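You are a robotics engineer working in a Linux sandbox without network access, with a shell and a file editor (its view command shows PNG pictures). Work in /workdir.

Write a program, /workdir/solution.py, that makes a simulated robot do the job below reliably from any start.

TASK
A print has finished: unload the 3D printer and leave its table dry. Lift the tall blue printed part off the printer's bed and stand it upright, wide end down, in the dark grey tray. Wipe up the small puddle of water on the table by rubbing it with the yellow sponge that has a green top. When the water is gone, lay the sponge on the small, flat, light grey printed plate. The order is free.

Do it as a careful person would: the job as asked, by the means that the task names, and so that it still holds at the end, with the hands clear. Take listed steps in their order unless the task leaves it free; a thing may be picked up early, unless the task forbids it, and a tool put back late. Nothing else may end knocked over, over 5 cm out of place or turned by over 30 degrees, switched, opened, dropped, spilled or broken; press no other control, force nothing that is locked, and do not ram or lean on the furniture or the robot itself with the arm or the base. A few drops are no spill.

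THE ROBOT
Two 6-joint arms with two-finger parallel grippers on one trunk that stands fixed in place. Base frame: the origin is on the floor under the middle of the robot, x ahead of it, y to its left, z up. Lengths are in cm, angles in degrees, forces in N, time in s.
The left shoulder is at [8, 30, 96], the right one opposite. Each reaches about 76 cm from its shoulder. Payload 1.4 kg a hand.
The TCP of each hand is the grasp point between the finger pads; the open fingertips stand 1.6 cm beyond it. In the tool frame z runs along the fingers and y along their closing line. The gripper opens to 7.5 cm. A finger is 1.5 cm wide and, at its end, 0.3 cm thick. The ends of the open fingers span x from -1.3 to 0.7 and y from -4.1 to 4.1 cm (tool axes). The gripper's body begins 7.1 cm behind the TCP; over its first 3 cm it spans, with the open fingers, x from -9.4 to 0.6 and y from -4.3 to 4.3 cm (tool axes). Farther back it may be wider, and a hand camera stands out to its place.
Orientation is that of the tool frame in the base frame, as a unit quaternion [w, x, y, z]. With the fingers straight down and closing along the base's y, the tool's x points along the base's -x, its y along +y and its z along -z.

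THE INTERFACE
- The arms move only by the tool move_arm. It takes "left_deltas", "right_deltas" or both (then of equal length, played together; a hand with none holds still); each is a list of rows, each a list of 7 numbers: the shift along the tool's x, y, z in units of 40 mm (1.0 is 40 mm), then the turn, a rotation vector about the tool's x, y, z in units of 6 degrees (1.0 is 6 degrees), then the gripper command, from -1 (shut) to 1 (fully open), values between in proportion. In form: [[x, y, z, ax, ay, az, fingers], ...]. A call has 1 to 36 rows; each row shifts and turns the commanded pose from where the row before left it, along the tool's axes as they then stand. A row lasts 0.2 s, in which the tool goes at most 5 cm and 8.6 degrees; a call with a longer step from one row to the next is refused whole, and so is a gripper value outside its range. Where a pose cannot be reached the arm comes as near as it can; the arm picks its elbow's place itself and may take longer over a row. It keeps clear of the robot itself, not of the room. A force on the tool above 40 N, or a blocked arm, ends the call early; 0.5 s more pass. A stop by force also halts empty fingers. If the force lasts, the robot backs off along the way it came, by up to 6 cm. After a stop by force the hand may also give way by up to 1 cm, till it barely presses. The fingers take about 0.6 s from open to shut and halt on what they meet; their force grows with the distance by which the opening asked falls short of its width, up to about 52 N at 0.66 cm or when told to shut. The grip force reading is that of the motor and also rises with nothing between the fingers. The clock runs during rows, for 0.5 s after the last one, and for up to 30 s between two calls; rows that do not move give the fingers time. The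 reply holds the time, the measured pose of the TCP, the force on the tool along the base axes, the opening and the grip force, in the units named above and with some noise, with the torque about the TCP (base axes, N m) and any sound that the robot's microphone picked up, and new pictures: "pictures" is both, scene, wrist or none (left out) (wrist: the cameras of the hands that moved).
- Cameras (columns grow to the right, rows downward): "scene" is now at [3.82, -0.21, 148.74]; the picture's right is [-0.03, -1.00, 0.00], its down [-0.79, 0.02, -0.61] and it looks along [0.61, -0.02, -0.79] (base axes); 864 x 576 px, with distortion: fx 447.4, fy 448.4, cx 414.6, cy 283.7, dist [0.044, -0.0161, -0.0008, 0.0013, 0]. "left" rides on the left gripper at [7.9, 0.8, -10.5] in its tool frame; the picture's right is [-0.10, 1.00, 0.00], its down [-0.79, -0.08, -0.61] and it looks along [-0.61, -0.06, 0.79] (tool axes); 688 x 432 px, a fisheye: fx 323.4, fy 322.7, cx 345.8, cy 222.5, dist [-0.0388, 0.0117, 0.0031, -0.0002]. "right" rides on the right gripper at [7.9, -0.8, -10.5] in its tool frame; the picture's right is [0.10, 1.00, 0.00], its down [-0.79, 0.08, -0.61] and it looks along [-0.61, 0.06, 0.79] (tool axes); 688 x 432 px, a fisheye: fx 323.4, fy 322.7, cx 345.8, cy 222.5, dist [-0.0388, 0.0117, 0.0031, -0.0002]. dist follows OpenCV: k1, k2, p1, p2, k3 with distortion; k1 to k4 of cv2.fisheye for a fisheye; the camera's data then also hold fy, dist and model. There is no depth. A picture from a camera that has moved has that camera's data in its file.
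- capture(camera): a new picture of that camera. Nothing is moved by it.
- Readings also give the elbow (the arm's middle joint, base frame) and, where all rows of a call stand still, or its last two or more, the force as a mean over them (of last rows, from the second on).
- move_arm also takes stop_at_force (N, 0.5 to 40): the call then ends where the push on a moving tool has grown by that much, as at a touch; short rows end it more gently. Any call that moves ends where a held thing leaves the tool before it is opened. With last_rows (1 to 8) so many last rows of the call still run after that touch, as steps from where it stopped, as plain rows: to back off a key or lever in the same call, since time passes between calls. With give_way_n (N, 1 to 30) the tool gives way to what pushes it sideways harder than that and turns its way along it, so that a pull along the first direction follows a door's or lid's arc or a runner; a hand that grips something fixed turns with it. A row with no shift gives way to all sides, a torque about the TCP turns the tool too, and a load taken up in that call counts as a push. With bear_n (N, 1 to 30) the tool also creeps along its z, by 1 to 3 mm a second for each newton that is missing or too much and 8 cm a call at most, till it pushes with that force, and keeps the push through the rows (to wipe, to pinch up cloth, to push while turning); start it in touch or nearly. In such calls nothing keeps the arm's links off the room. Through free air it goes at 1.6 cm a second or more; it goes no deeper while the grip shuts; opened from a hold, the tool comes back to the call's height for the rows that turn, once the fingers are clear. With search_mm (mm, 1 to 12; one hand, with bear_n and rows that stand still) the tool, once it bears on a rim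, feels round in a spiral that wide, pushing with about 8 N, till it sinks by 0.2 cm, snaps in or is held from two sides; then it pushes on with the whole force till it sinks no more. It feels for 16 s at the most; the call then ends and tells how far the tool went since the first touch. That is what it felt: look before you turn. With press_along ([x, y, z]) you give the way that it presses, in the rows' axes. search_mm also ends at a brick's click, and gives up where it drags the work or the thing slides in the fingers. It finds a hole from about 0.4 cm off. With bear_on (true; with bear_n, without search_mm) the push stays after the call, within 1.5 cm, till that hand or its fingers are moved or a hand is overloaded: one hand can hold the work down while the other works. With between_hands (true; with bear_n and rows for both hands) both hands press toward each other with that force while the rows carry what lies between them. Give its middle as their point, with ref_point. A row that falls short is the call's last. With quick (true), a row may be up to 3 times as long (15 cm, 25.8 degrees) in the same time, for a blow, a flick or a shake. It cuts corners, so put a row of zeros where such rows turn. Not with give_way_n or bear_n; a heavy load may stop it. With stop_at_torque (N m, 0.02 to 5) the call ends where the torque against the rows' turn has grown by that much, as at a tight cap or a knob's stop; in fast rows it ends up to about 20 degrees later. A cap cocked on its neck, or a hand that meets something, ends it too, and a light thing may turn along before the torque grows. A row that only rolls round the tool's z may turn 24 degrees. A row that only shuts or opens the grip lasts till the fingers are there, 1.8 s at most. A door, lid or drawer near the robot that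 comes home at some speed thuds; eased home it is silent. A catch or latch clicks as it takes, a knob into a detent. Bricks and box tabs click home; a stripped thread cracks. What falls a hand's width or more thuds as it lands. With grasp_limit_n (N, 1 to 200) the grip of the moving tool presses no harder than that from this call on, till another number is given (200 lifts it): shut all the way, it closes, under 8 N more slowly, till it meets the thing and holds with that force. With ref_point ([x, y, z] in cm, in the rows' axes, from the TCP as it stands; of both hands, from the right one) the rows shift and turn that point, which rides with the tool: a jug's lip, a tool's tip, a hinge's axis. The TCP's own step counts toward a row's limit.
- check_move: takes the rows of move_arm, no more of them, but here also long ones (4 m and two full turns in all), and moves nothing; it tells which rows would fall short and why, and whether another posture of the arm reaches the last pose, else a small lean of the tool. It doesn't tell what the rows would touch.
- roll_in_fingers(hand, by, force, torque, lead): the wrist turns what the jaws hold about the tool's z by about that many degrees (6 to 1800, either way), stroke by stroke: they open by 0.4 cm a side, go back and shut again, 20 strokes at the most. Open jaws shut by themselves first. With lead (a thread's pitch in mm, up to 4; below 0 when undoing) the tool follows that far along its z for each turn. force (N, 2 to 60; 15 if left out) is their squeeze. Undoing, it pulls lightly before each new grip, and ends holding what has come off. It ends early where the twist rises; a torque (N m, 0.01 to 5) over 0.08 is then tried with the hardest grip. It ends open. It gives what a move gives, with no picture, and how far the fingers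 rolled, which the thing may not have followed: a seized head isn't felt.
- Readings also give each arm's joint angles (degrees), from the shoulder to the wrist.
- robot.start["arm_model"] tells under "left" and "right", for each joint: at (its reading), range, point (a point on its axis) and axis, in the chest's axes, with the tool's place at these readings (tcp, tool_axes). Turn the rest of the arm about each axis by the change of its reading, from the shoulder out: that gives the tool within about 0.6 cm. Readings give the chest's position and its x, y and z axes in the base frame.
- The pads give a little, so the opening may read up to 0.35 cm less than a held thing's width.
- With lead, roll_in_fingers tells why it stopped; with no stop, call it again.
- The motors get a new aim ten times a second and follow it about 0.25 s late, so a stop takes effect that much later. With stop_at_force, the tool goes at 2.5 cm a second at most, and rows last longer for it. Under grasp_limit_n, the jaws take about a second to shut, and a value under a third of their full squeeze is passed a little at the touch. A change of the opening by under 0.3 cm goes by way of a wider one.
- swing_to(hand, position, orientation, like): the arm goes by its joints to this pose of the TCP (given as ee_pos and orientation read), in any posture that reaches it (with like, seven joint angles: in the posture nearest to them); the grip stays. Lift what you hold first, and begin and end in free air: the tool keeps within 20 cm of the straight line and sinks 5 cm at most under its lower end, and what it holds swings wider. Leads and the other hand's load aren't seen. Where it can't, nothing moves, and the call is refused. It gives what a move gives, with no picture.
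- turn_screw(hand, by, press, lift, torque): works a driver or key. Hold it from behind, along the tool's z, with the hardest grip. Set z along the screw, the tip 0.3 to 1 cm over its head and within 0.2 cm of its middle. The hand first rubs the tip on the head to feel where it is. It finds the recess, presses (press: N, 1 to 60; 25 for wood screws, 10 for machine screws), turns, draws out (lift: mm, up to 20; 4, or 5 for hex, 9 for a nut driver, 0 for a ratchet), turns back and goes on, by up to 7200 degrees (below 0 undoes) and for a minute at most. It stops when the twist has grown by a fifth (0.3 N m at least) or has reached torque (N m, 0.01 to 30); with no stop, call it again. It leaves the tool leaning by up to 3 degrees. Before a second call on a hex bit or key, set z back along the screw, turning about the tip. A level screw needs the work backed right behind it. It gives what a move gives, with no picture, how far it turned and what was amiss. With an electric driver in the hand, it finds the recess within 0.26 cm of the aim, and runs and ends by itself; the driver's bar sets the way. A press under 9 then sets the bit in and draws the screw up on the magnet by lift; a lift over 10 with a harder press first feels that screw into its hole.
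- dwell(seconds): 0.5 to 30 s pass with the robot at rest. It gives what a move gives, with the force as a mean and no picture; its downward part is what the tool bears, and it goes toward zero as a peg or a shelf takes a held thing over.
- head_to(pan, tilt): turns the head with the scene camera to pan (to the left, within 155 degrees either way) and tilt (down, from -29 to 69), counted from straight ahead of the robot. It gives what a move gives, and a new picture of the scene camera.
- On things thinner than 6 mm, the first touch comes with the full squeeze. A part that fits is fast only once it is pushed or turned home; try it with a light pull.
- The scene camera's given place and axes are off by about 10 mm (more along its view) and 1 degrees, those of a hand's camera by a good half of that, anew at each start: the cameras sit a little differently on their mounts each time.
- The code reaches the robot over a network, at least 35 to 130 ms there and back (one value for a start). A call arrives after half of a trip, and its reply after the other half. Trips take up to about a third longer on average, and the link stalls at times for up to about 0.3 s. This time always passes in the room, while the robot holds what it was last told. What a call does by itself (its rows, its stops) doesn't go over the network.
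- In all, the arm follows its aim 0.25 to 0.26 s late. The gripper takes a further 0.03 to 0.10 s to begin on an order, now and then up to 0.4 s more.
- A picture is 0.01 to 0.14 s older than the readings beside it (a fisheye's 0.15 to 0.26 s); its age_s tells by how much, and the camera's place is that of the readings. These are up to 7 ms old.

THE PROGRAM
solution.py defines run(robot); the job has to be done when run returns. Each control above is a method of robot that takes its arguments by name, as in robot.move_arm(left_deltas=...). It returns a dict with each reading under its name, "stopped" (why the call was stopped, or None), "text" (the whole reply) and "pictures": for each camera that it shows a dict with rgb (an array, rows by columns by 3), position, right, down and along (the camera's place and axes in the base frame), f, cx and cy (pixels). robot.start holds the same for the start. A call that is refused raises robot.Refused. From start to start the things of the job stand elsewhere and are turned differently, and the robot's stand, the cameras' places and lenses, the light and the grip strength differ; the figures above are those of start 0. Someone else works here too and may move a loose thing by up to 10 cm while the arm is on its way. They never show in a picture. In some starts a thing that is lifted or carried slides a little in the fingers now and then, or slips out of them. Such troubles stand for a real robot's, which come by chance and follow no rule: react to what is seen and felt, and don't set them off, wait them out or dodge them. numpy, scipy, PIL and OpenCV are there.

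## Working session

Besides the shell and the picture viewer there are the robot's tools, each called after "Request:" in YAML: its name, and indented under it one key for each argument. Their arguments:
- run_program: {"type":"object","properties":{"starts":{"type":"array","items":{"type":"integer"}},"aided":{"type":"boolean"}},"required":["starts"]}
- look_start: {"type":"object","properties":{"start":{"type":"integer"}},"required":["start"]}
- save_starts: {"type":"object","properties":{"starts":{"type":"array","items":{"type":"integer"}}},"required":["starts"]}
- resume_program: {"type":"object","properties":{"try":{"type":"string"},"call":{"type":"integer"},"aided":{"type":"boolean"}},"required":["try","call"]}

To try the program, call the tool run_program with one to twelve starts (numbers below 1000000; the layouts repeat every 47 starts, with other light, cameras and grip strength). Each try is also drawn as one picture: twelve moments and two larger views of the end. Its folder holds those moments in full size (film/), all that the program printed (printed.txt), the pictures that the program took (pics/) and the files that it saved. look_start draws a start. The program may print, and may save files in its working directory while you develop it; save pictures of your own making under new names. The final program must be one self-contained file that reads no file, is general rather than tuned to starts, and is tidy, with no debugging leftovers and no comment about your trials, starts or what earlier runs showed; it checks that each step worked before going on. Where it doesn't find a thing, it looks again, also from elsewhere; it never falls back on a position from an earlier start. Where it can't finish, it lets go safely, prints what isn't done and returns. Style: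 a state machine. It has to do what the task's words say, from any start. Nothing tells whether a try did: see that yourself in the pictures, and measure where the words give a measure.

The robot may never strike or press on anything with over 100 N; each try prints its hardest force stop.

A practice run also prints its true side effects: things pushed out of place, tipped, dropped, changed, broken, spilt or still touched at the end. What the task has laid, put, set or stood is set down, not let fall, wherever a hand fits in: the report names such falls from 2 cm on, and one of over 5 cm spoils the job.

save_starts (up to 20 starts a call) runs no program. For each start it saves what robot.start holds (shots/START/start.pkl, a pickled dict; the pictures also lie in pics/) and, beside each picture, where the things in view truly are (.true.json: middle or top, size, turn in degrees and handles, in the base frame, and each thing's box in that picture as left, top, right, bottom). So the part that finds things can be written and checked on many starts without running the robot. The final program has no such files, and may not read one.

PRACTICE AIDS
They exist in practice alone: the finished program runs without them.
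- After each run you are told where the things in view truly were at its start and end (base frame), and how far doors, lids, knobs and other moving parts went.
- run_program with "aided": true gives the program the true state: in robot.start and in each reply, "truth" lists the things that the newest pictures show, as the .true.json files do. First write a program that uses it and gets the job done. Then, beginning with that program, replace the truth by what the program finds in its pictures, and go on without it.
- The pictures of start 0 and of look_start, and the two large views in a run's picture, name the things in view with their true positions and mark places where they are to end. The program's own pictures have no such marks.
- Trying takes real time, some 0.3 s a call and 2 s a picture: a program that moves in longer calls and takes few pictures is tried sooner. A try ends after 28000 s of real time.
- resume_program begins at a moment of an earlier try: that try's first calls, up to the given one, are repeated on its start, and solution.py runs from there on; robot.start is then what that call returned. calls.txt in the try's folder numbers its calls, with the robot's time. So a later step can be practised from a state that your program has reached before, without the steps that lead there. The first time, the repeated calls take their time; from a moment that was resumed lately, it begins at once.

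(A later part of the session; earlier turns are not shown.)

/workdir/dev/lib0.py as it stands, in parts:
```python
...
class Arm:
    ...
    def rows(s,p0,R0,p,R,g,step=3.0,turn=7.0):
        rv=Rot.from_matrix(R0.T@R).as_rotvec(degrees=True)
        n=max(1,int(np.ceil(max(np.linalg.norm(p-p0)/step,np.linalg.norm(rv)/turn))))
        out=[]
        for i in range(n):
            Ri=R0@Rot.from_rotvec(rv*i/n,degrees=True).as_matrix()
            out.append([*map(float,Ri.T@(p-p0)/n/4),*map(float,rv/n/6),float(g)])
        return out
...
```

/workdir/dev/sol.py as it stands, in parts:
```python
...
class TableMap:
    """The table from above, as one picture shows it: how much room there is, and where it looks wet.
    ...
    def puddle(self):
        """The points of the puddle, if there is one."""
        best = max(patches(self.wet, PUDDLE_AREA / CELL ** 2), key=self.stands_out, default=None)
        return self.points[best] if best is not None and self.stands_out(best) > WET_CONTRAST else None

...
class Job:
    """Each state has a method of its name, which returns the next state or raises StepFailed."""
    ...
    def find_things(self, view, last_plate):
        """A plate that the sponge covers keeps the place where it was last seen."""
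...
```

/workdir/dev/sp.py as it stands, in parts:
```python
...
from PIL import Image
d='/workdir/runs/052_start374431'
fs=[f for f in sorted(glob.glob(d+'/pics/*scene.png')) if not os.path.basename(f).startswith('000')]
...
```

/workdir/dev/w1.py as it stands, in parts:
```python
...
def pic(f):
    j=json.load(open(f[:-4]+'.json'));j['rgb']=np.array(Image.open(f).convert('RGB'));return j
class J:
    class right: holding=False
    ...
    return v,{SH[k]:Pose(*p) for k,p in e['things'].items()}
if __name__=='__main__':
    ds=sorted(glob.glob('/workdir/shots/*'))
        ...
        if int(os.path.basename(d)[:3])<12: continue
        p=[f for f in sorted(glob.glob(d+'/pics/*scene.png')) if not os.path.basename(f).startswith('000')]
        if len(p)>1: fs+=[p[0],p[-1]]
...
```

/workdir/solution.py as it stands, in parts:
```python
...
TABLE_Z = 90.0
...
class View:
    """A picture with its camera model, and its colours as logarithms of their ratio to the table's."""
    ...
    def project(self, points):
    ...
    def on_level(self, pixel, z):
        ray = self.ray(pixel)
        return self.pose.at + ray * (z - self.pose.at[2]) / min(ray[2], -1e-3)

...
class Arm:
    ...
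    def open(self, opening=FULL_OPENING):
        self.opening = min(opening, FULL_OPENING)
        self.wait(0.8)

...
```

```bash
cd /workdir; grep -n "class View" -A70 solution.py; grep -n "def wipe\|def check_dry\|def plan_wipe\|def strokes\|def rub" solution.py; grep -n "    def " solution.py | sed -n 1,200p
```

```text
242:class View:
243-    """A picture with its camera model, and its colours as logarithms of their ratio to the table's."""
244-
245-    def __init__(self, picture, correction=NO_STEP):
246-        self.rgb = cv2.GaussianBlur(np.asarray(picture["rgb"], np.float32), (0, 0), 0.7)
247-        axes = Rotation.from_matrix(np.column_stack([picture[k] for k in ("right", "down", "along")]))
248-        self.given = Pose(np.asarray(picture["position"], float), axes.as_matrix())
249-        self.pose = self.given @ correction
250-        self.focal = np.array([picture["f"], picture.get("fy", picture["f"])])
251-        self.centre = np.array([picture["cx"], picture["cy"]])
252-        self.dist = np.asarray(picture.get("dist", np.zeros(5)), float)
253-        self.fisheye = picture.get("model") == "fisheye"
254-        rows, columns = np.indices(self.rgb.shape[:2])
255-        radius = np.hypot(columns - self.centre[0], rows - self.centre[1]) / self.focal[0]
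256-        self.clear = ((radius < 1.0) | (not self.fisheye)).astype(np.uint8)
257-        self.balance()
258-
259-    def balance(self, covered=None):
260-        """Takes the table's colour from what is in sight of it, leaving out a place that a thing covers."""
261-        points = grid((36, 66, -45, 45), TABLE_Z, 1.0)
262-        bare = self.sample(self.clear, points) > 0
263-        if covered is not None:
264-            bare &= np.linalg.norm(points - covered, axis=-1) > 10
265-        table = self.sample(self.rgb, points)[bare]
266-        sees_table = len(table) > 100
267-        self.white = light_colour(table if sees_table else self.rgb[self.clear > 0])
268-        self.balanced = self.rgb * np.float32(TABLE_TINT * self.white[0] / self.white if sees_table else 1)
269-        self.tone = np.log((self.rgb + 4) / (self.white + 4)).astype(np.float32)
270-        self.lightness = self.tone.mean(axis=2)
271-        self.blueness = self.tone[..., 2] - self.tone[..., 0]
272-
273-    def bend(self, angle):
274-        return np.polyval(np.r_[self.dist[3::-1], 1.0], angle ** 2)
275-
276-    def project(self, points):
277-        local = self.pose.local(points)
278-        xy, z = local[..., :2], local[..., 2:]
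279-        if self.fisheye:
280-            r = np.linalg.norm(xy, axis=-1, keepdims=True) + 1e-9
281-            angle = np.minimum(np.arctan2(r, z), 1.5)
282-            return xy / r * angle * self.bend(angle) * self.focal + self.centre
283-        k1, k2, p1, p2, k3 = self.dist
284-        xy = xy / np.maximum(z, 1e-3)
285-        r2 = np.minimum((xy ** 2).sum(axis=-1, keepdims=True), 2.5)
286-        skew = 2 * xy.prod(axis=-1, keepdims=True) * [p1, p2] + (r2 + 2 * xy ** 2) * [p2, p1]
287-        return (xy * np.polyval([k3, k2, k1, 1], r2) + skew) * self.focal + self.centre
288-
289-    def ray(self, pixel):
290-        xy = (np.asarray(pixel, float) - self.centre) / self.focal
291-        if self.fisheye:
292-            angle = r = np.linalg.norm(xy) + 1e-9
293-            for _ in range(8):
294-                angle = r / self.bend(angle)
295-            return self.pose.axes @ np.r_[xy / r * np.sin(angle), np.cos(angle)]
296-        xy = cv2.undistortPoints(xy.reshape(1, 1, 2), np.eye(3), self.dist).ravel()
297-        return self.pose.axes @ unit(np.r_[xy, 1.0])
298-
299-    def on_level(self, pixel, z):
300-        ray = self.ray(pixel)
301-        return self.pose.at + ray * (z - self.pose.at[2]) / min(ray[2], -1e-3)
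302-
303-    def sample(self, image, points):
304-        return pick(image, self.project(points))
305-
306-    def outline(self, pieces, pose, spacing=0.4):
307-        """For each piece: points along its outline as seen from here, and the way on from each."""
308-        outlines = []
309-        for piece in pieces:
310-            rays = pose.place(piece) - self.pose.at
311-            facing = rays @ swing(UP, unit(unit(rays).mean(axis=0)))
312-            hull = cv2.convexHull((1000 * facing[:, :2] / facing[:, 2:]).astype(np.float32), returnPoints=False)
988:def plan_wipe(arm, held, table, water, part):
1435:    def wipe(self):
128:    def upright(at, yaw=0.0):
132:    def yaw(self):
136:    def tilt(self):
139:    def place(self, points):
142:    def local(self, points):
145:    def shifted(self, by):
148:    def inverse(self):
151:    def __matmul__(self, other):
155:    def step(values):
217:    def middle(self):
220:    def edges(self, spacing=0.7):
245:    def __init__(self, picture, correction=NO_STEP):
259:    def balance(self, covered=None):
273:    def bend(self, angle):
276:    def project(self, points):
289:    def ray(self, pixel):
299:    def on_level(self, pixel, z):
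303:    def sample(self, image, points):
306:    def outline(self, pieces, pose, spacing=0.4):
320:    def silhouette(self, pieces, pose):
326:    def hide(self, mask, margin):
329:    def hide_balls(self, balls):
404:    def posed(x):
407:    def misfit(x):
483:    def fit(poses):
494:    def green_top(pose):
601:    def __init__(self, view, things):
620:    def room_at(self, points):
625:    def stands_out(self, patch):
630:    def puddle(self):
635:    def drops(self, middle, contrast):
653:    def __init__(self, robot, side):
664:    def read(self, reply):
671:    def heading(self):
675:    def holding(self):
678:    def heading_to(self, point):
681:    def links(self, pose):
688:    def spare_reach(self, pose):
692:    def within_reach(self, pose):
696:    def raised(self, rise):
702:    def leeway(self, pose):
712:    def hand_balls(self, pose):
719:    def balls(self):
724:    def freedom(self, pose, part):
732:    def stand_off(self, pose, way):
737:    def fingers(self):
743:    def play(self, steps, **options):
755:    def wait(self, seconds, **options):
758:    def move(self, *poses, speed=FAST):
769:    def shift(self, *ways, speed=STEADY):
772:    def error(self, pose):
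776:    def reach(self, pose, speed=STEADY, tolerance=0.35):
787:    def rise_to(self, z):
791:    def go_aside(self, x, y, heading, lean):
798:    def withdraw(self):
808:    def touch_down(self, goal):
824:    def shut(self, force):
828:    def open(self, opening=FULL_OPENING):
832:    def let_go(self):
837:    def look(self):
842:    def look_from(self, x, y, heading):
850:    def calibrate(self):
866:    def __init__(self, robot, arms):
871:    def look(self, angles=HEAD_ANGLES[0]):
875:    def hide_arms(self, view):
880:    def learn(self, shape, view, seen, measured):
885:        def misfit(x):
925:    def gripping(lean, short):
928:    def merit(choice):
945:    def setting(along, across, twist, tip):
950:    def merit(choice):
966:    def gripping(lean, flip, roll):
970:    def merit(choice):
998:    def room(at, heading):
1002:    def beside(heading, side):
1006:    def merit(choice):
1014:    def passable(start, end):
1033:    def laying(skew):
1037:    def merit(skew):
1058:    def putting(spot, lean):
1061:    def merit(spot):
1096:    def __init__(self, robot):
1113:    def run(self):
1124:    def may_try(self, state):
1129:    def views(self):
1138:    def look_round(self, wanted):
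1161:    def find_things(self, view, last_plate):
1177:    def feel_and_see(self, arm, shape):
1190:    def sponge_follows(self):
1198:    def leave(self, arm):
1211:    def prepare(self):
1216:    def survey(self):
1238:    def approach_part(self):
1262:    def grasp_part(self):
1296:    def fetch_part(self):
1308:    def lift_part(self):
1329:    def regrip_part(self):
1336:    def set_part(self):
1359:    def see_tray(self):
1376:    def tip_sponge(self):
1388:    def grasp_sponge(self):
1424:    def check_water(self):
1435:    def wipe(self):
1444:    def lay_sponge(self):
1468:    def recover(self):
1485:    def put_down(self):
```

```bash
cd /workdir/dev; sed -n 985,1030p ../solution.py; sed -n 1422,1444p ../solution.py; cat > sp2.py <<'E'
from w1 import *
d='/workdir/runs/052_start374431'
ims=[]
v=View(pic(d+'/pics/104_scene.png'))
c=v.on_level((460+95/4,280+180/4),TABLE_Z);print(c)
for n in ('012_scene','084_scene','104_scene','126_scene','066_right','103_right','106_right','120_right','122_right'):
    v=View(pic(d+f'/pics/{n}.png'))
    xs=np.arange(8,-8,-0.04);ys=np.arange(6,-10,-0.04)
    P=np.stack(np.broadcast_arrays(c[0]+xs[:,None],c[1]+ys[None,:],TABLE_Z),-1)
    px=v.project(P).astype(np.float32)
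    a=cv2.remap(np.array(Image.open(d+f'/pics/{n}.png').convert('RGB')),px[...,0],px[...,1],cv2.INTER_CUBIC).astype(float)
    m=np.median(a.reshape(-1,3),0)+1;a=np.clip((a/m-1)*600+150,0,255).astype('uint8').copy()
    cv2.putText(a,n,(4,16),0,.55,(255,0,0),2);ims.append(a)
while len(ims)%4: ims.append(ims[0]*0)
Image.fromarray(np.vstack([np.hstack(ims[i:i+4]) for i in range(0,len(ims),4)])).save('sp.png')
E
python3 sp2.py; python3 -c "
from PIL import Image
print(Image.open('/workdir/runs/052_start374431/film.png').size, Image.open('/workdir/runs/052_start374431/film/11_169s.png').size)"
```

```text
    return choose(poses, lambda p: min(arm.leeway(p), arm.leeway(p.shifted(7.5 * push)), 2.0)), 7.5 * push


def plan_wipe(arm, held, table, water, part):
    """The hand's path: down on the dry table beside the water, across it, then to and fro.

    Where a thing is in the way a stroke ends short of it, by as much as the water allows. The squeezed
    sponge is narrower than its outline.
    """
    margin = np.clip(table.room_at(water).min() - WIPE_OVERLAP, *WIPE_MARGIN)
    middle, lean = water.mean(axis=0), lean_of(held.axes[:, 2])
    footprint = SPONGE.edges(1.5) * [1, 1, 0]

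    def room(at, heading):
        return min(table.room_at(Pose.upright(at, heading).place(footprint)).min() - margin,
                   arm.freedom(placing(arm, held, at, heading, lean), part) - LEAST_SPARE)

    def beside(heading, side):
        way = towards(heading + side)
        return middle + way * (((water - middle) @ way).max() + (footprint @ towards(side)).max() + 1.0)

    def merit(choice):
        twist, side = choice
        heading = arm.heading_to(middle) + twist
        rooms = [min(room(at, heading), 2.2) for at in np.linspace(beside(heading, side), middle, 3)]
        above = arm.leeway(placing(arm, held, beside(heading, side) + HOVER * UP, heading, lean))
        return (np.dot(rooms, [1.0, 0.2, 0.6]) + 2 * min(above, 1.3) - 0.01 * abs(twist)
                + 0.3 * abs(np.sin(np.radians(side))))

    def passable(start, end):
        return all(room(at, heading) > 0 for at in np.linspace(end, start, 4, endpoint=False))

    twist, side = choose(product((0, -15, 15, -30, 30), range(0, 360, 45)), merit)
    heading = arm.heading_to(middle) + twist
    lanes = (0, -2.2, 2.2, -2.2, 2.2, 0)
    strokes = [-5.0 * towards(side)] + [[x, y * (-1) ** k, 0] for k, x in enumerate(lanes) for y in (-4.8, 4.8)]
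    detours = sorted(grid((-7, 7.5, -7, 7.5), 0, 0.5).reshape(-1, 3), key=np.linalg.norm)
    path = [beside(heading, side)]
    for stroke in strokes:
        ends = middle + turn(UP * heading) @ stroke + detours
        path.append(next((end for end in ends if passable(path[-1], end)), path[-1]))
    return [placing(arm, held, at, heading, lean) for at in path]


def plan_lay(arm, held, plate, part):
    """A pose that lays the sponge on the plate, as nearly along it as the arm allows."""
        return State.CHECK_WATER

    def check_water(self):
        arm = self.right
        arm.go_aside(43, 42, 15, lean_of(self.held.axes[:, 2]))
        self.feel_and_see(arm, SPONGE)
        self.look_round((PLATE,))
        if arm.width < SPONGE_HOLD_WIDTH and self.may_try(State.PUT_DOWN):
            return State.PUT_DOWN
        if self.water is not None and self.may_try(State.WIPE):
            return State.WIPE
        return State.LAY_SPONGE

    def wipe(self):
        arm = self.right
        path = plan_wipe(arm, self.held, self.table, self.water, self.obstacle)
        arm.move(arm.stand_off(path[0].shifted(HOVER * UP), 3 * UP))
        arm.touch_down(path[0])
        arm.shift(*np.diff([pose.at for pose in path], axis=0), speed=6.0)
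        arm.shift(HOVER * UP)
        return State.CHECK_WATER

    def lay_sponge(self):
[ 50.51084018 -11.54052191  90.        ]
(1280, 1000) (640, 400)
```

View /workdir/dev/sp.png

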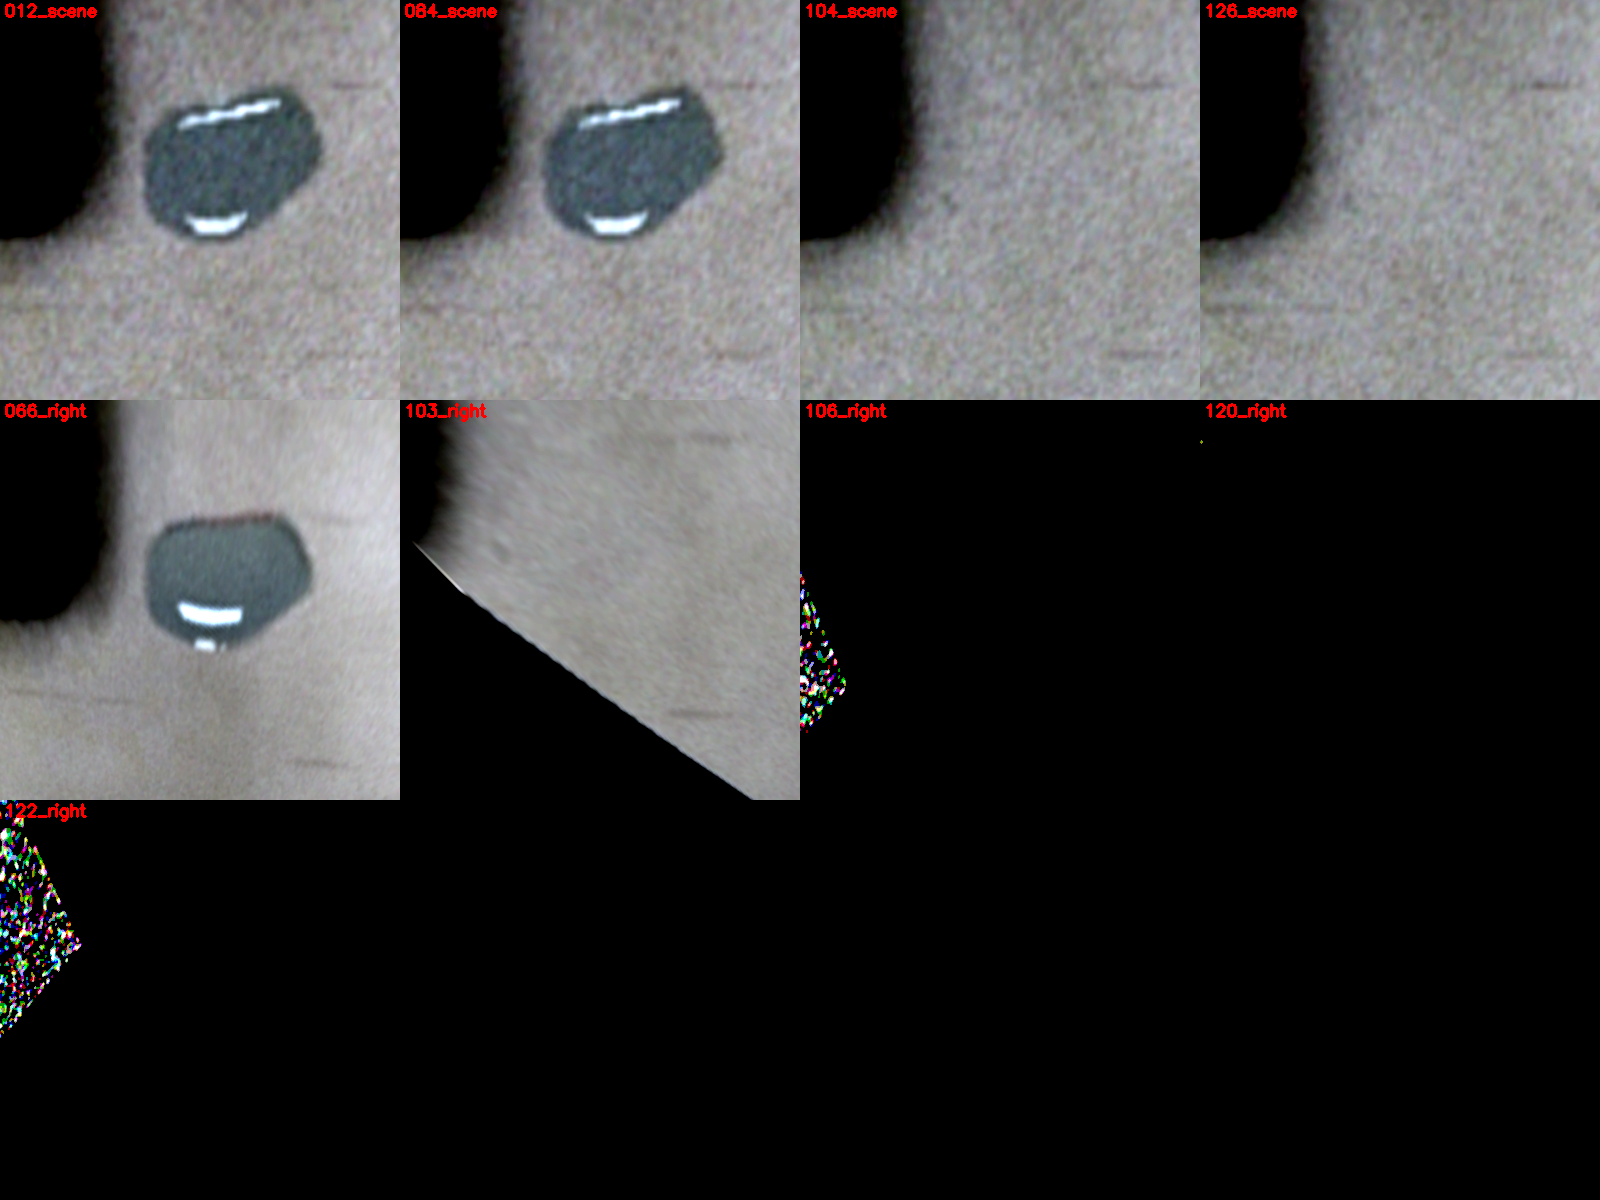

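View /workdir/runs/052_start374431/film.png

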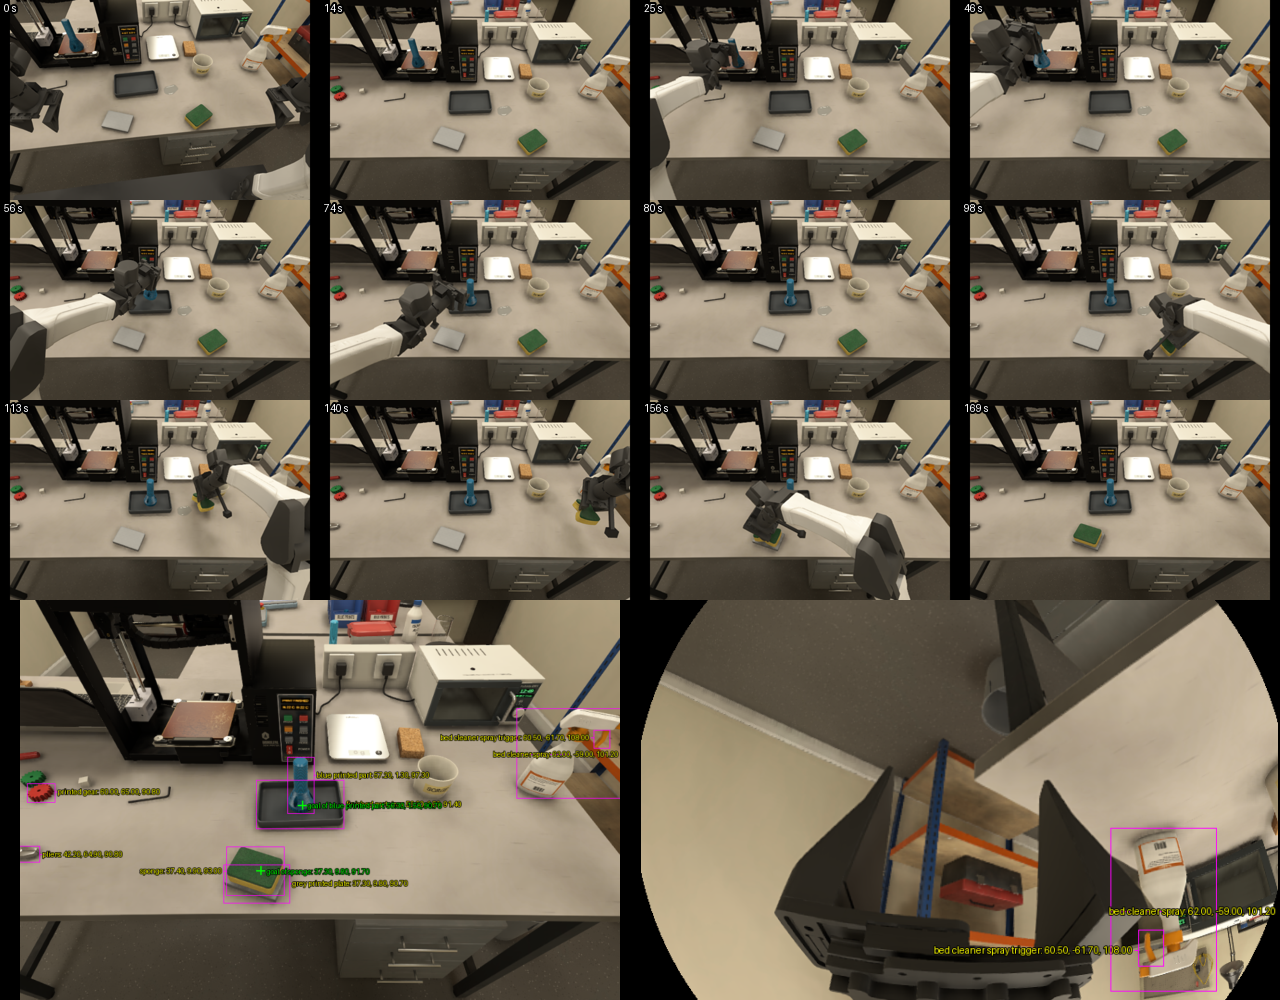

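```bash
cd /workdir/dev; cat > sp3.py <<'E'
"""before / after (mean of the head pictures) / after (hand camera), from above, round the puddle"""
from w1 import *
def top(f,c,half=8,step=0.06):
    v=View(pic(f));xs=np.arange(half,-half,-step)
    P=np.stack(np.broadcast_arrays(c[0]+xs[:,None],c[1]+xs[None,:],TABLE_Z),-1)
    px=v.project(P).astype(np.float32)
    return cv2.remap(np.array(Image.open(f).convert('RGB')),px[...,0],px[...,1],cv2.INTER_CUBIC).astype(float)
def show(a,g=900):
    l=a.mean(2);ok=l>30
    m=np.median(a[ok],0)+1 if ok.any() else 1
    return np.clip((a/m-1)*g+150,0,255).astype('uint8').copy()
def one(d):
    num=lambda f:int(os.path.basename(f)[:3])
    fs=[f for f in sorted(glob.glob(d+'/pics/*scene.png')) if num(f)]
    v=View(pic(fs[0]));w=TableMap(v,Job.find_things(J,v,None)).puddle();c=w.mean(0)
    hand=[f for f in sorted(glob.glob(d+'/pics/*right.png')) if num(f)<num(fs[-2])][-1]
    after=sum(top(f,c)/np.median(top(f,c)) for f in fs[-2:])*80
    ims=[show(top(fs[0],c),400),show(cv2.GaussianBlur(after,(0,0),2)),show(top(hand,c))]
    r=np.hstack(ims).copy();cv2.putText(r,os.path.basename(d),(4,16),0,.55,(255,0,0),2);return r
if __name__=='__main__':
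    for a in sys.argv[1:]:
        with Pool() as P: rows=P.map(one,sorted(glob.glob(f'/workdir/runs/{a}_*')))
        if len(rows)%2: rows.append(rows[0]*0)
        Image.fromarray(np.vstack([np.hstack(rows[i:i+2]) for i in range(0,len(rows),2)])).save(f'sp_{a}.jpg',quality=92)
E
python3 sp3.py 051 052
```

```text
(no output)
```

View /workdir/dev/sp_052.jpg

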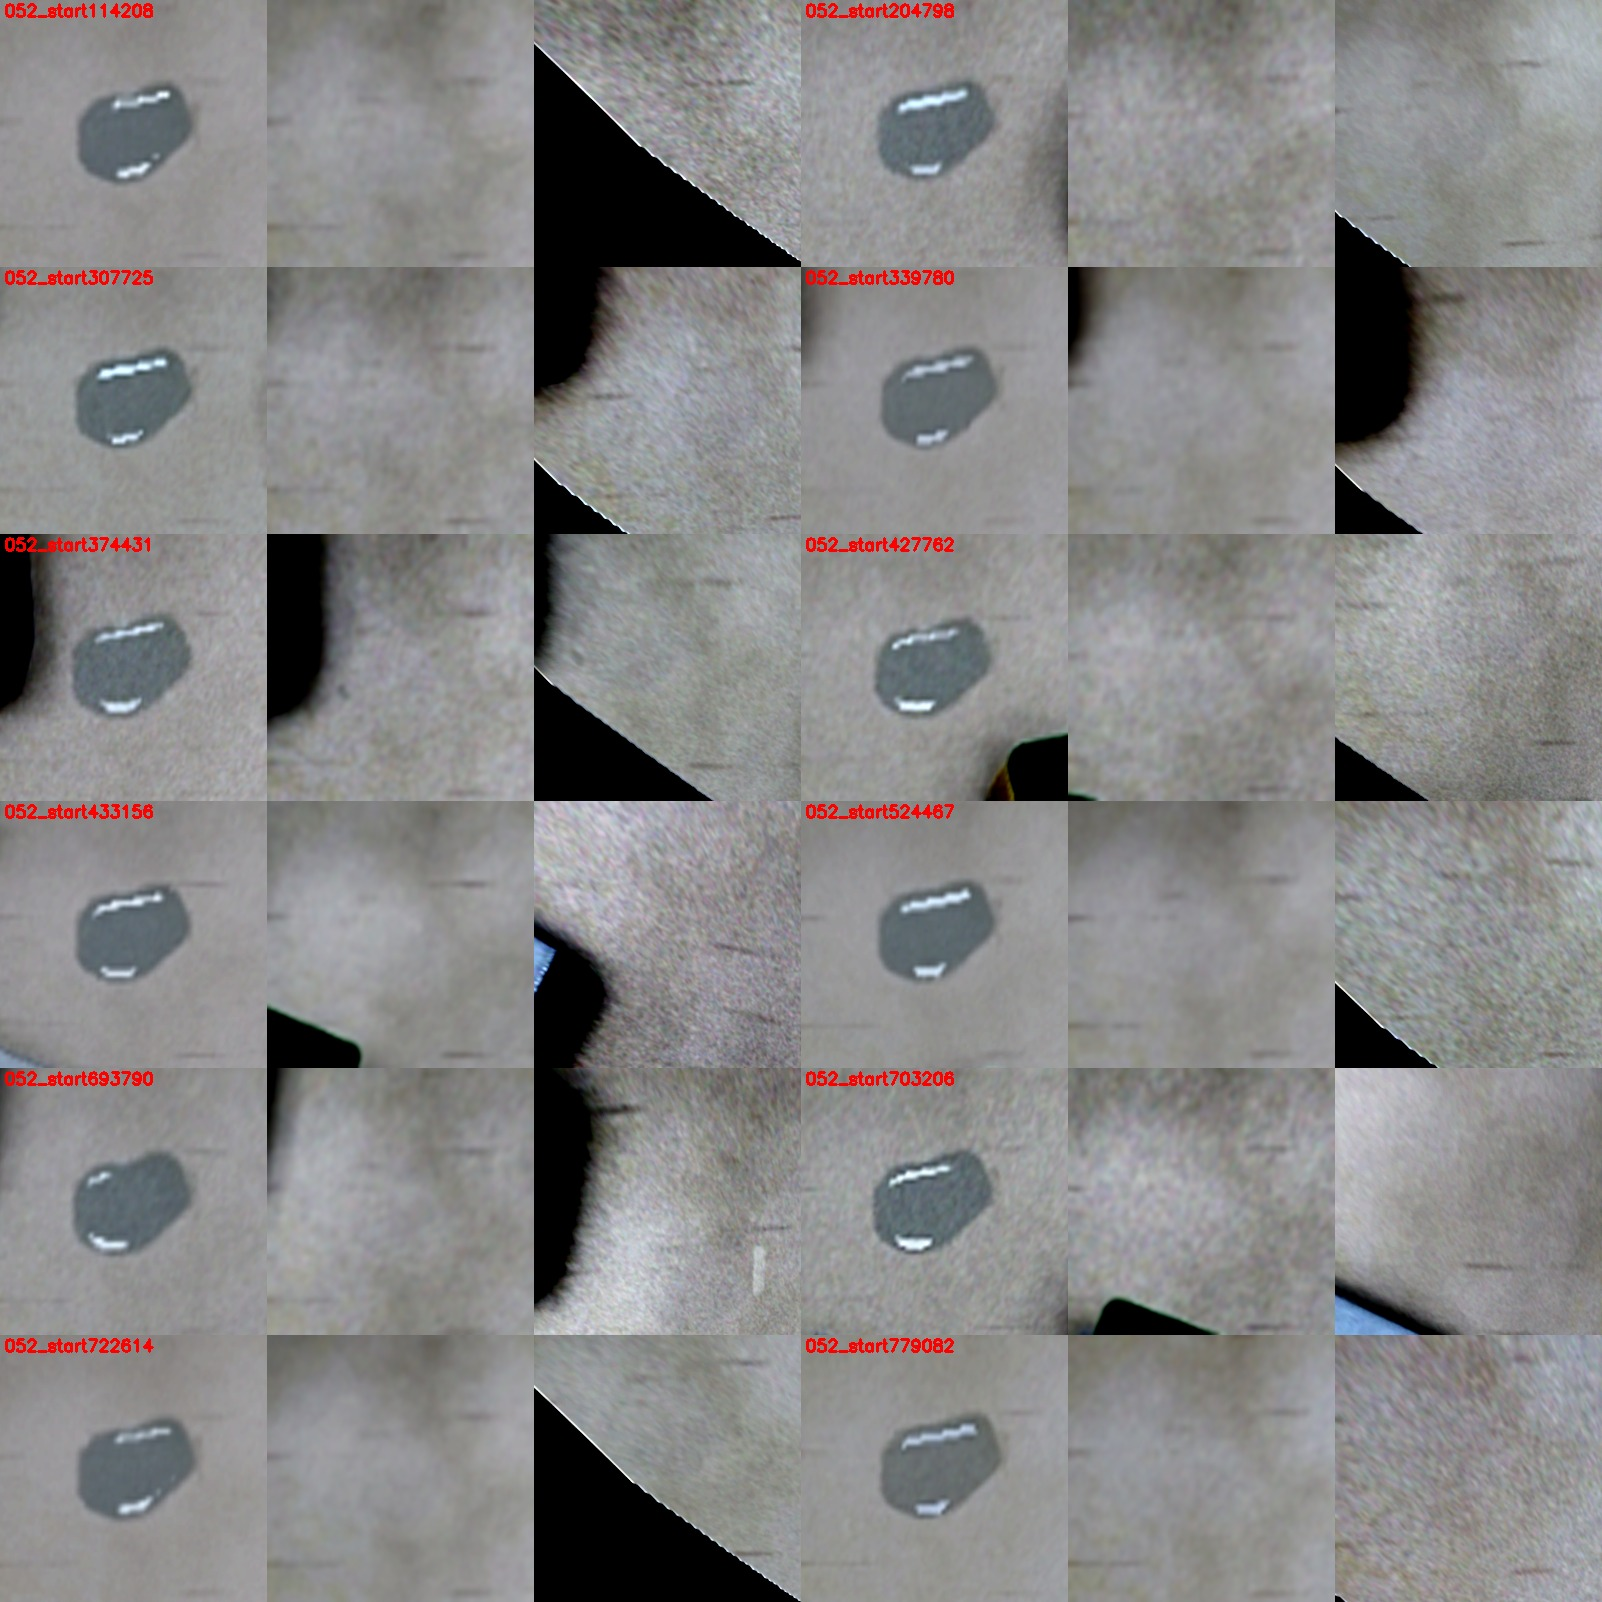

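View /workdir/dev/sp_051.jpg

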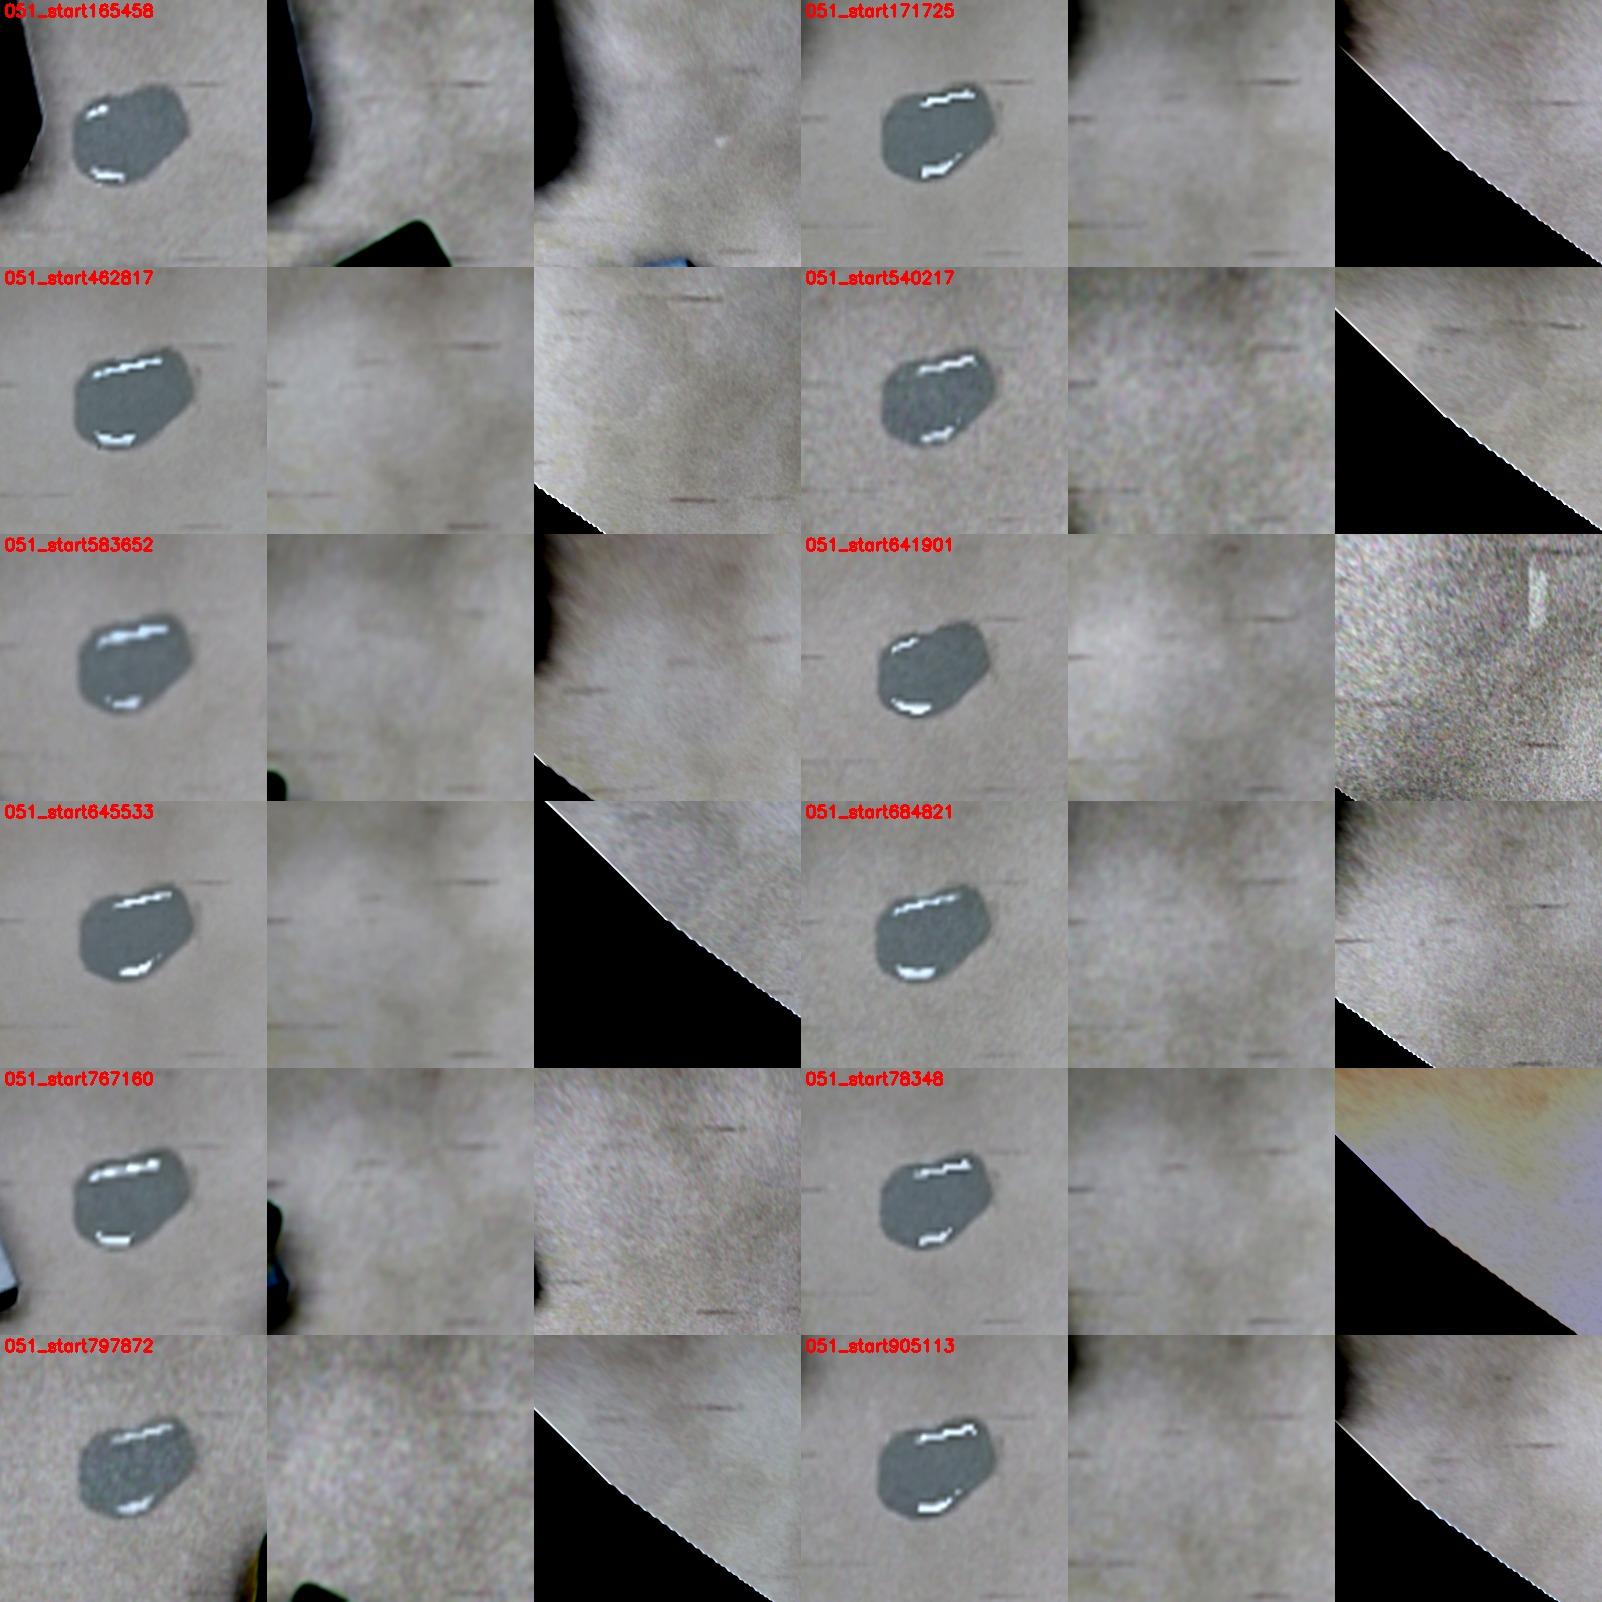

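```bash
cd /workdir; sed -n 1066,1237p solution.py; grep -n "WIPE_\|SPECK\|DROP_AREA\|WET_CONTRAST" solution.py | head -30; sed -n 596,646p solution.py; cat dev/build.sh
```

```text
        return min(*room, dry, reach, 3.0) - 0.03 * flat_distance(spot, arm.pose.at)

    low_lean = min(lean, max(lean - 15, 85))
    return putting(choose(grid((38, 62, -44, 44), TABLE_Z, 4).reshape(-1, 3), merit), low_lean)


# ---------------------------------------------------------------- the job

class State(Enum):
    PREPARE = auto()
    SURVEY = auto()
    APPROACH_PART = auto()
    GRASP_PART = auto()
    FETCH_PART = auto()
    LIFT_PART = auto()
    REGRIP_PART = auto()
    SET_PART = auto()
    TIP_SPONGE = auto()
    GRASP_SPONGE = auto()
    CHECK_WATER = auto()
    WIPE = auto()
    LAY_SPONGE = auto()
    RECOVER = auto()
    PUT_DOWN = auto()
    FINISHED = auto()


class Job:
    """Each state has a method of its name, which returns the next state or raises StepFailed."""

    def __init__(self, robot):
        self.robot = robot
        self.left, self.right = self.arms = Arm(robot, "left"), Arm(robot, "right")
        self.head = Head(robot, self.arms)
        self.visits = Counter()
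        self.things = {}            # shape -> pose, as last seen
        self.sponge_view = None     # the picture in which the sponge was last seen
        self.obstacle = None        # the tall part's last known pose, which the right arm keeps clear of
        self.target = None          # the part's pose as the hand that goes for it has measured it
        self.origin = None          # where that hand has gripped the part, till the part is clear of that place
        self.held = None            # the pose in tool axes of what is being carried
        self.puddle = None          # where the water was first seen
        self.viewpoint = 0          # which of the views showed it; the water is checked from there
        self.table = None           # the last map of the table from that viewpoint
        self.water = None           # the points that are wet on that map
        self.undone = ["nothing has been done"]

    def run(self):
        state = State.PREPARE
        while state is not State.FINISHED:
            self.visits[state] += 1
            try:
                state = getattr(self, state.name.lower())()
            except (StepFailed, self.robot.Refused) as trouble:
                print(f"{state.name} failed: {trouble}")
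                state = State.RECOVER if self.visits[State.RECOVER] < SETBACKS + 2 * ATTEMPTS else State.FINISHED
        print("Not done: " + "; ".join(self.undone) + "." if self.undone else "The job is done.")

    def may_try(self, state):
        return self.visits[state] < ATTEMPTS and self.visits[State.RECOVER] < SETBACKS

    # -------- seeing and checking

    def views(self):
        """Pictures of the table: from the head, turned this way and that, then from the left hand."""
        for angles in HEAD_ANGLES:
            view = self.head.look(angles)
            self.head.hide_arms(view)
            yield view
        for lookout in LOOKOUTS:
            yield self.left.look_from(*lookout)

    def look_round(self, wanted):
        """Finds the things and the water; looks again from elsewhere while something wanted is missing.

        The faintest specks count only while the sponge is in the hand; those that outlast the wipes are grain.
        """
        contrast = SPECK_CONTRAST * ((1.0 if self.right.holding else 1.5) + 0.2 * self.visits[State.WIPE])
        plate, self.things = self.things.get(PLATE), {}
        for count, view in enumerate(self.views()):
            found = self.find_things(view, plate)
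            if SPONGE not in self.things:
                self.sponge_view = view
            self.things = {**found, **self.things}
            self.obstacle = self.things.get(PART, self.obstacle)
            table = TableMap(view, found)
            puddle = table.puddle() if self.puddle is None else None
            if puddle is not None:
                self.puddle, self.viewpoint = puddle.mean(axis=0), count
            if count == self.viewpoint:
                self.table = table
                self.water = None if self.puddle is None else table.drops(self.puddle, contrast)
            if self.puddle is not None and count >= self.viewpoint and all(shape in self.things for shape in wanted):
                return

    def find_things(self, view, last_plate):
        """A plate that the sponge covers keeps the place where it was last seen."""
        part = find_part(view)
        sponge = None if self.right.holding else find_sponge(view)
        for shape, pose in ((PART, part), (SPONGE, sponge)):
            if pose:
                view.hide(view.silhouette(shape.pieces, pose), 2)
        tray, plate = find_flat(view, TRAY), find_flat(view, PLATE)
        covered = sponge and last_plate and flat_distance(sponge.at, last_plate.at) < 8
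        if covered and not (plate and flat_distance(plate.at, last_plate.at) < FARTHEST_MOVE):
            plate = last_plate
        if sponge and plate and flat_distance(sponge.at, plate.at) < 5:
            middle = sponge.place(SPONGE.middle)
            sponge = sponge.shifted(view.on_level(view.project(middle), middle[2] + PLATE.size[2]) - middle)
        return {shape: pose for shape, pose in zip((PART, SPONGE, TRAY, PLATE), (part, sponge, tray, plate)) if pose}

    def feel_and_see(self, arm, shape):
        """Checks that the thing is still in the hand, and measures how it lies there.

        Returns the picture, and whether it showed the thing clearly.
        """
        if not arm.holding:
            raise StepFailed(f"the {shape.name} is not in the hand")
        view = arm.look()
        pose = measure_held(view, shape, arm.pose, self.held)
        if pose:
            self.held = arm.pose.inverse() @ pose
        return view, pose is not None

    def sponge_follows(self):
        """Whether the sponge keeps its place in the right hand's picture while the hand draws back."""
        arm = self.right
        before = SPONGE.colour(arm.look()) > 0.5
        arm.shift(-4 * towards(arm.heading_to(arm.pose.at)), speed=SLOW)
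        after = SPONGE.colour(arm.look()) > 0.5
        return (before & after).sum() > max(0.55 * (before | after).sum(), 4000)

    def leave(self, arm):
        """Takes a hand away from what it has let go. A sponge that has caught on a finger is lowered again."""
        place = arm.pose
        for _ in range(3):
            arm.withdraw()
            if arm is self.left or not self.sponge_follows():
                return
            print("The sponge has caught on a finger.")
            arm.reach(place, SLOW, 0.4)
        raise StepFailed("the sponge does not come off the finger")

    # -------- states

    def prepare(self):
        for arm in self.arms:
            arm.calibrate()
        return State.SURVEY

    def survey(self):
        """With the hands out of the way, sees what is left to do."""
        for arm in self.arms:
            arm.go_aside(21, 56, 60, 20)
        self.look_round((PART, TRAY, SPONGE, PLATE))
        part, tray, sponge, plate = (self.things.get(shape) for shape in (PART, TRAY, SPONGE, PLATE))
        standing = part and tray and not on_bed(part) and rests_on(part, tray, TRAY, 2.5)
        laid = sponge and plate and rests_on(sponge, plate, PLATE, 1.5)
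        checks = {"the blue part does not stand in the tray": standing,
                  "the water was not found": self.puddle is not None,
                  "the table is still wet": self.water is None,
                  "the sponge does not lie on the plate": laid}
        self.undone = [fault for fault, good in checks.items() if not good]
        if not standing and part and tray and self.may_try(State.APPROACH_PART):
            return State.APPROACH_PART
        to_wipe = self.water is not None and self.may_try(State.WIPE)
        if sponge and (to_wipe or (plate and not laid)):
            step = State.TIP_SPONGE if sponge.tilt > 45 else State.GRASP_SPONGE
            if self.may_try(step):
                return step
        return State.FINISHED

60:PUDDLE_AREA, DROP_AREA = 9.0, 2.0               # least wet areas, before and after wiping
61:WET_CONTRAST, SPECK_CONTRAST = 0.035, 0.015     # how much darker than the table these are, and smaller specks
62:WIPE_RADIUS = 8.0                               # how far from the puddle's middle drops are looked for
63:WIPE_OVERLAP = 2.8                              # how far the sponge's outline has to pass the water's edge
64:WIPE_MARGIN = (-1.0, 1.3)                       # least and most that this outline keeps from things
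611:        dim, blue = self.dark > WET_CONTRAST, excess(blue, table, 49)
633:        return self.points[best] if best is not None and self.stands_out(best) > WET_CONTRAST else None
641:        near = distance < WIPE_RADIUS + 2
642:        drops = [p for p in patches(self.wet * near, DROP_AREA / CELL ** 2) if self.stands_out(p) > WET_CONTRAST]
644:                  if distance[p].max() < WIPE_RADIUS and self.room[p].min() > 0.3 and self.room[p].mean() > 1.1]
994:    margin = np.clip(table.room_at(water).min() - WIPE_OVERLAP, *WIPE_MARGIN)
1143:        contrast = SPECK_CONTRAST * ((1.0 if self.right.holding else 1.5) + 0.2 * self.visits[State.WIPE])

    Water is darker and bluer than the table and, unlike a shadow, has a sharp rim. Glare spoils the hue
    and the picture's brightest channel, so darkness is read from its dimmest one.
    """

    def __init__(self, view, things):
        self.points = grid(WORK_AREA, TABLE_Z)
        images = view.tone[..., view.white.argmin()], view.lightness, view.blueness, view.rgb.max(axis=2)
        light, grey, blue, peak = (cv2.GaussianBlur(view.sample(image, self.points), (0, 0), 1.2) for image in images)
        glare = peak > 250
        plain = (view.sample(view.clear, self.points) > 0) & (np.abs(light) < 0.45)
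        lit = plain & ~glare & (light > -0.2)
        blue = np.where(glare, 0, blue - (np.median(blue[lit]) if lit.any() else 0))
        table = plain & (np.abs(blue) < 0.12)
        self.dark, self.speckle = -excess(light, table, 49), -excess(grey, True, 15)
        dim, blue = self.dark > WET_CONTRAST, excess(blue, table, 49)
        taken = opened(~plain | (self.dark > 0.24) | (blue < -0.045), 2) | opened((blue > 0.1) & ~dim, 9)
        for shape, pose in things.items():
            taken |= view.sample(view.silhouette(shape.pieces, pose), self.points)
        free = (patches(grow(taken, 5) == 0, 1) or [np.zeros_like(plain)])[0] & (self.points[..., 0] < FREE_TABLE_END)
        inside, outside = (cv2.distanceTransform(np.uint8(grow(free, 5) == k), cv2.DIST_L2, 5) for k in (1, 0))
        self.room = (inside - outside) * CELL
        self.wet = opened(closed(dim & ((blue > 0.015) | glare) & free, 5), 3)

    def room_at(self, points):
        """How far each point lies from the nearest thing or edge; below zero inside a thing."""
        cells = (np.asarray(points)[:, :2] - self.points[0, 0, :2]) / CELL
        return pick(self.room, cells[None, :, ::-1])[0]

    def stands_out(self, patch):
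        """How much darker a patch is than most of the table close round it."""
        around = (grow(patch, 4) > grow(patch, 2)) & (self.room > 0)
        return np.median(self.dark[patch]) - np.percentile(self.dark[around], 75) if around.any() else 0.0

    def puddle(self):
        """The points of the puddle, if there is one."""
        best = max(patches(self.wet, PUDDLE_AREA / CELL ** 2), key=self.stands_out, default=None)
        return self.points[best] if best is not None and self.stands_out(best) > WET_CONTRAST else None

    def drops(self, middle, contrast):
        """The points of what is left of a puddle, down to specks of that contrast, if anything is.

        A speck that clings to a thing is its shadow.
        """
        distance = np.linalg.norm(self.points - middle, axis=-1)
        near = distance < WIPE_RADIUS + 2
        drops = [p for p in patches(self.wet * near, DROP_AREA / CELL ** 2) if self.stands_out(p) > WET_CONTRAST]
        specks = [p for p in patches(opened(self.speckle > contrast, 2) * near, 3)
                  if distance[p].max() < WIPE_RADIUS and self.room[p].min() > 0.3 and self.room[p].mean() > 1.1]
        return self.points[np.any(drops or specks, axis=0)] if drops or specks else None

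#!/bin/bash
cd /workdir/dev
cat p1_vision.py p2_robot.py p3_job.py > sol.py
if [ "$1" = final ]; then cp sol.py ../solution.py; else cat sol.py harness.py > ../solution.py; fi
python3 -c "import sol" && wc -l ../solution.py
```

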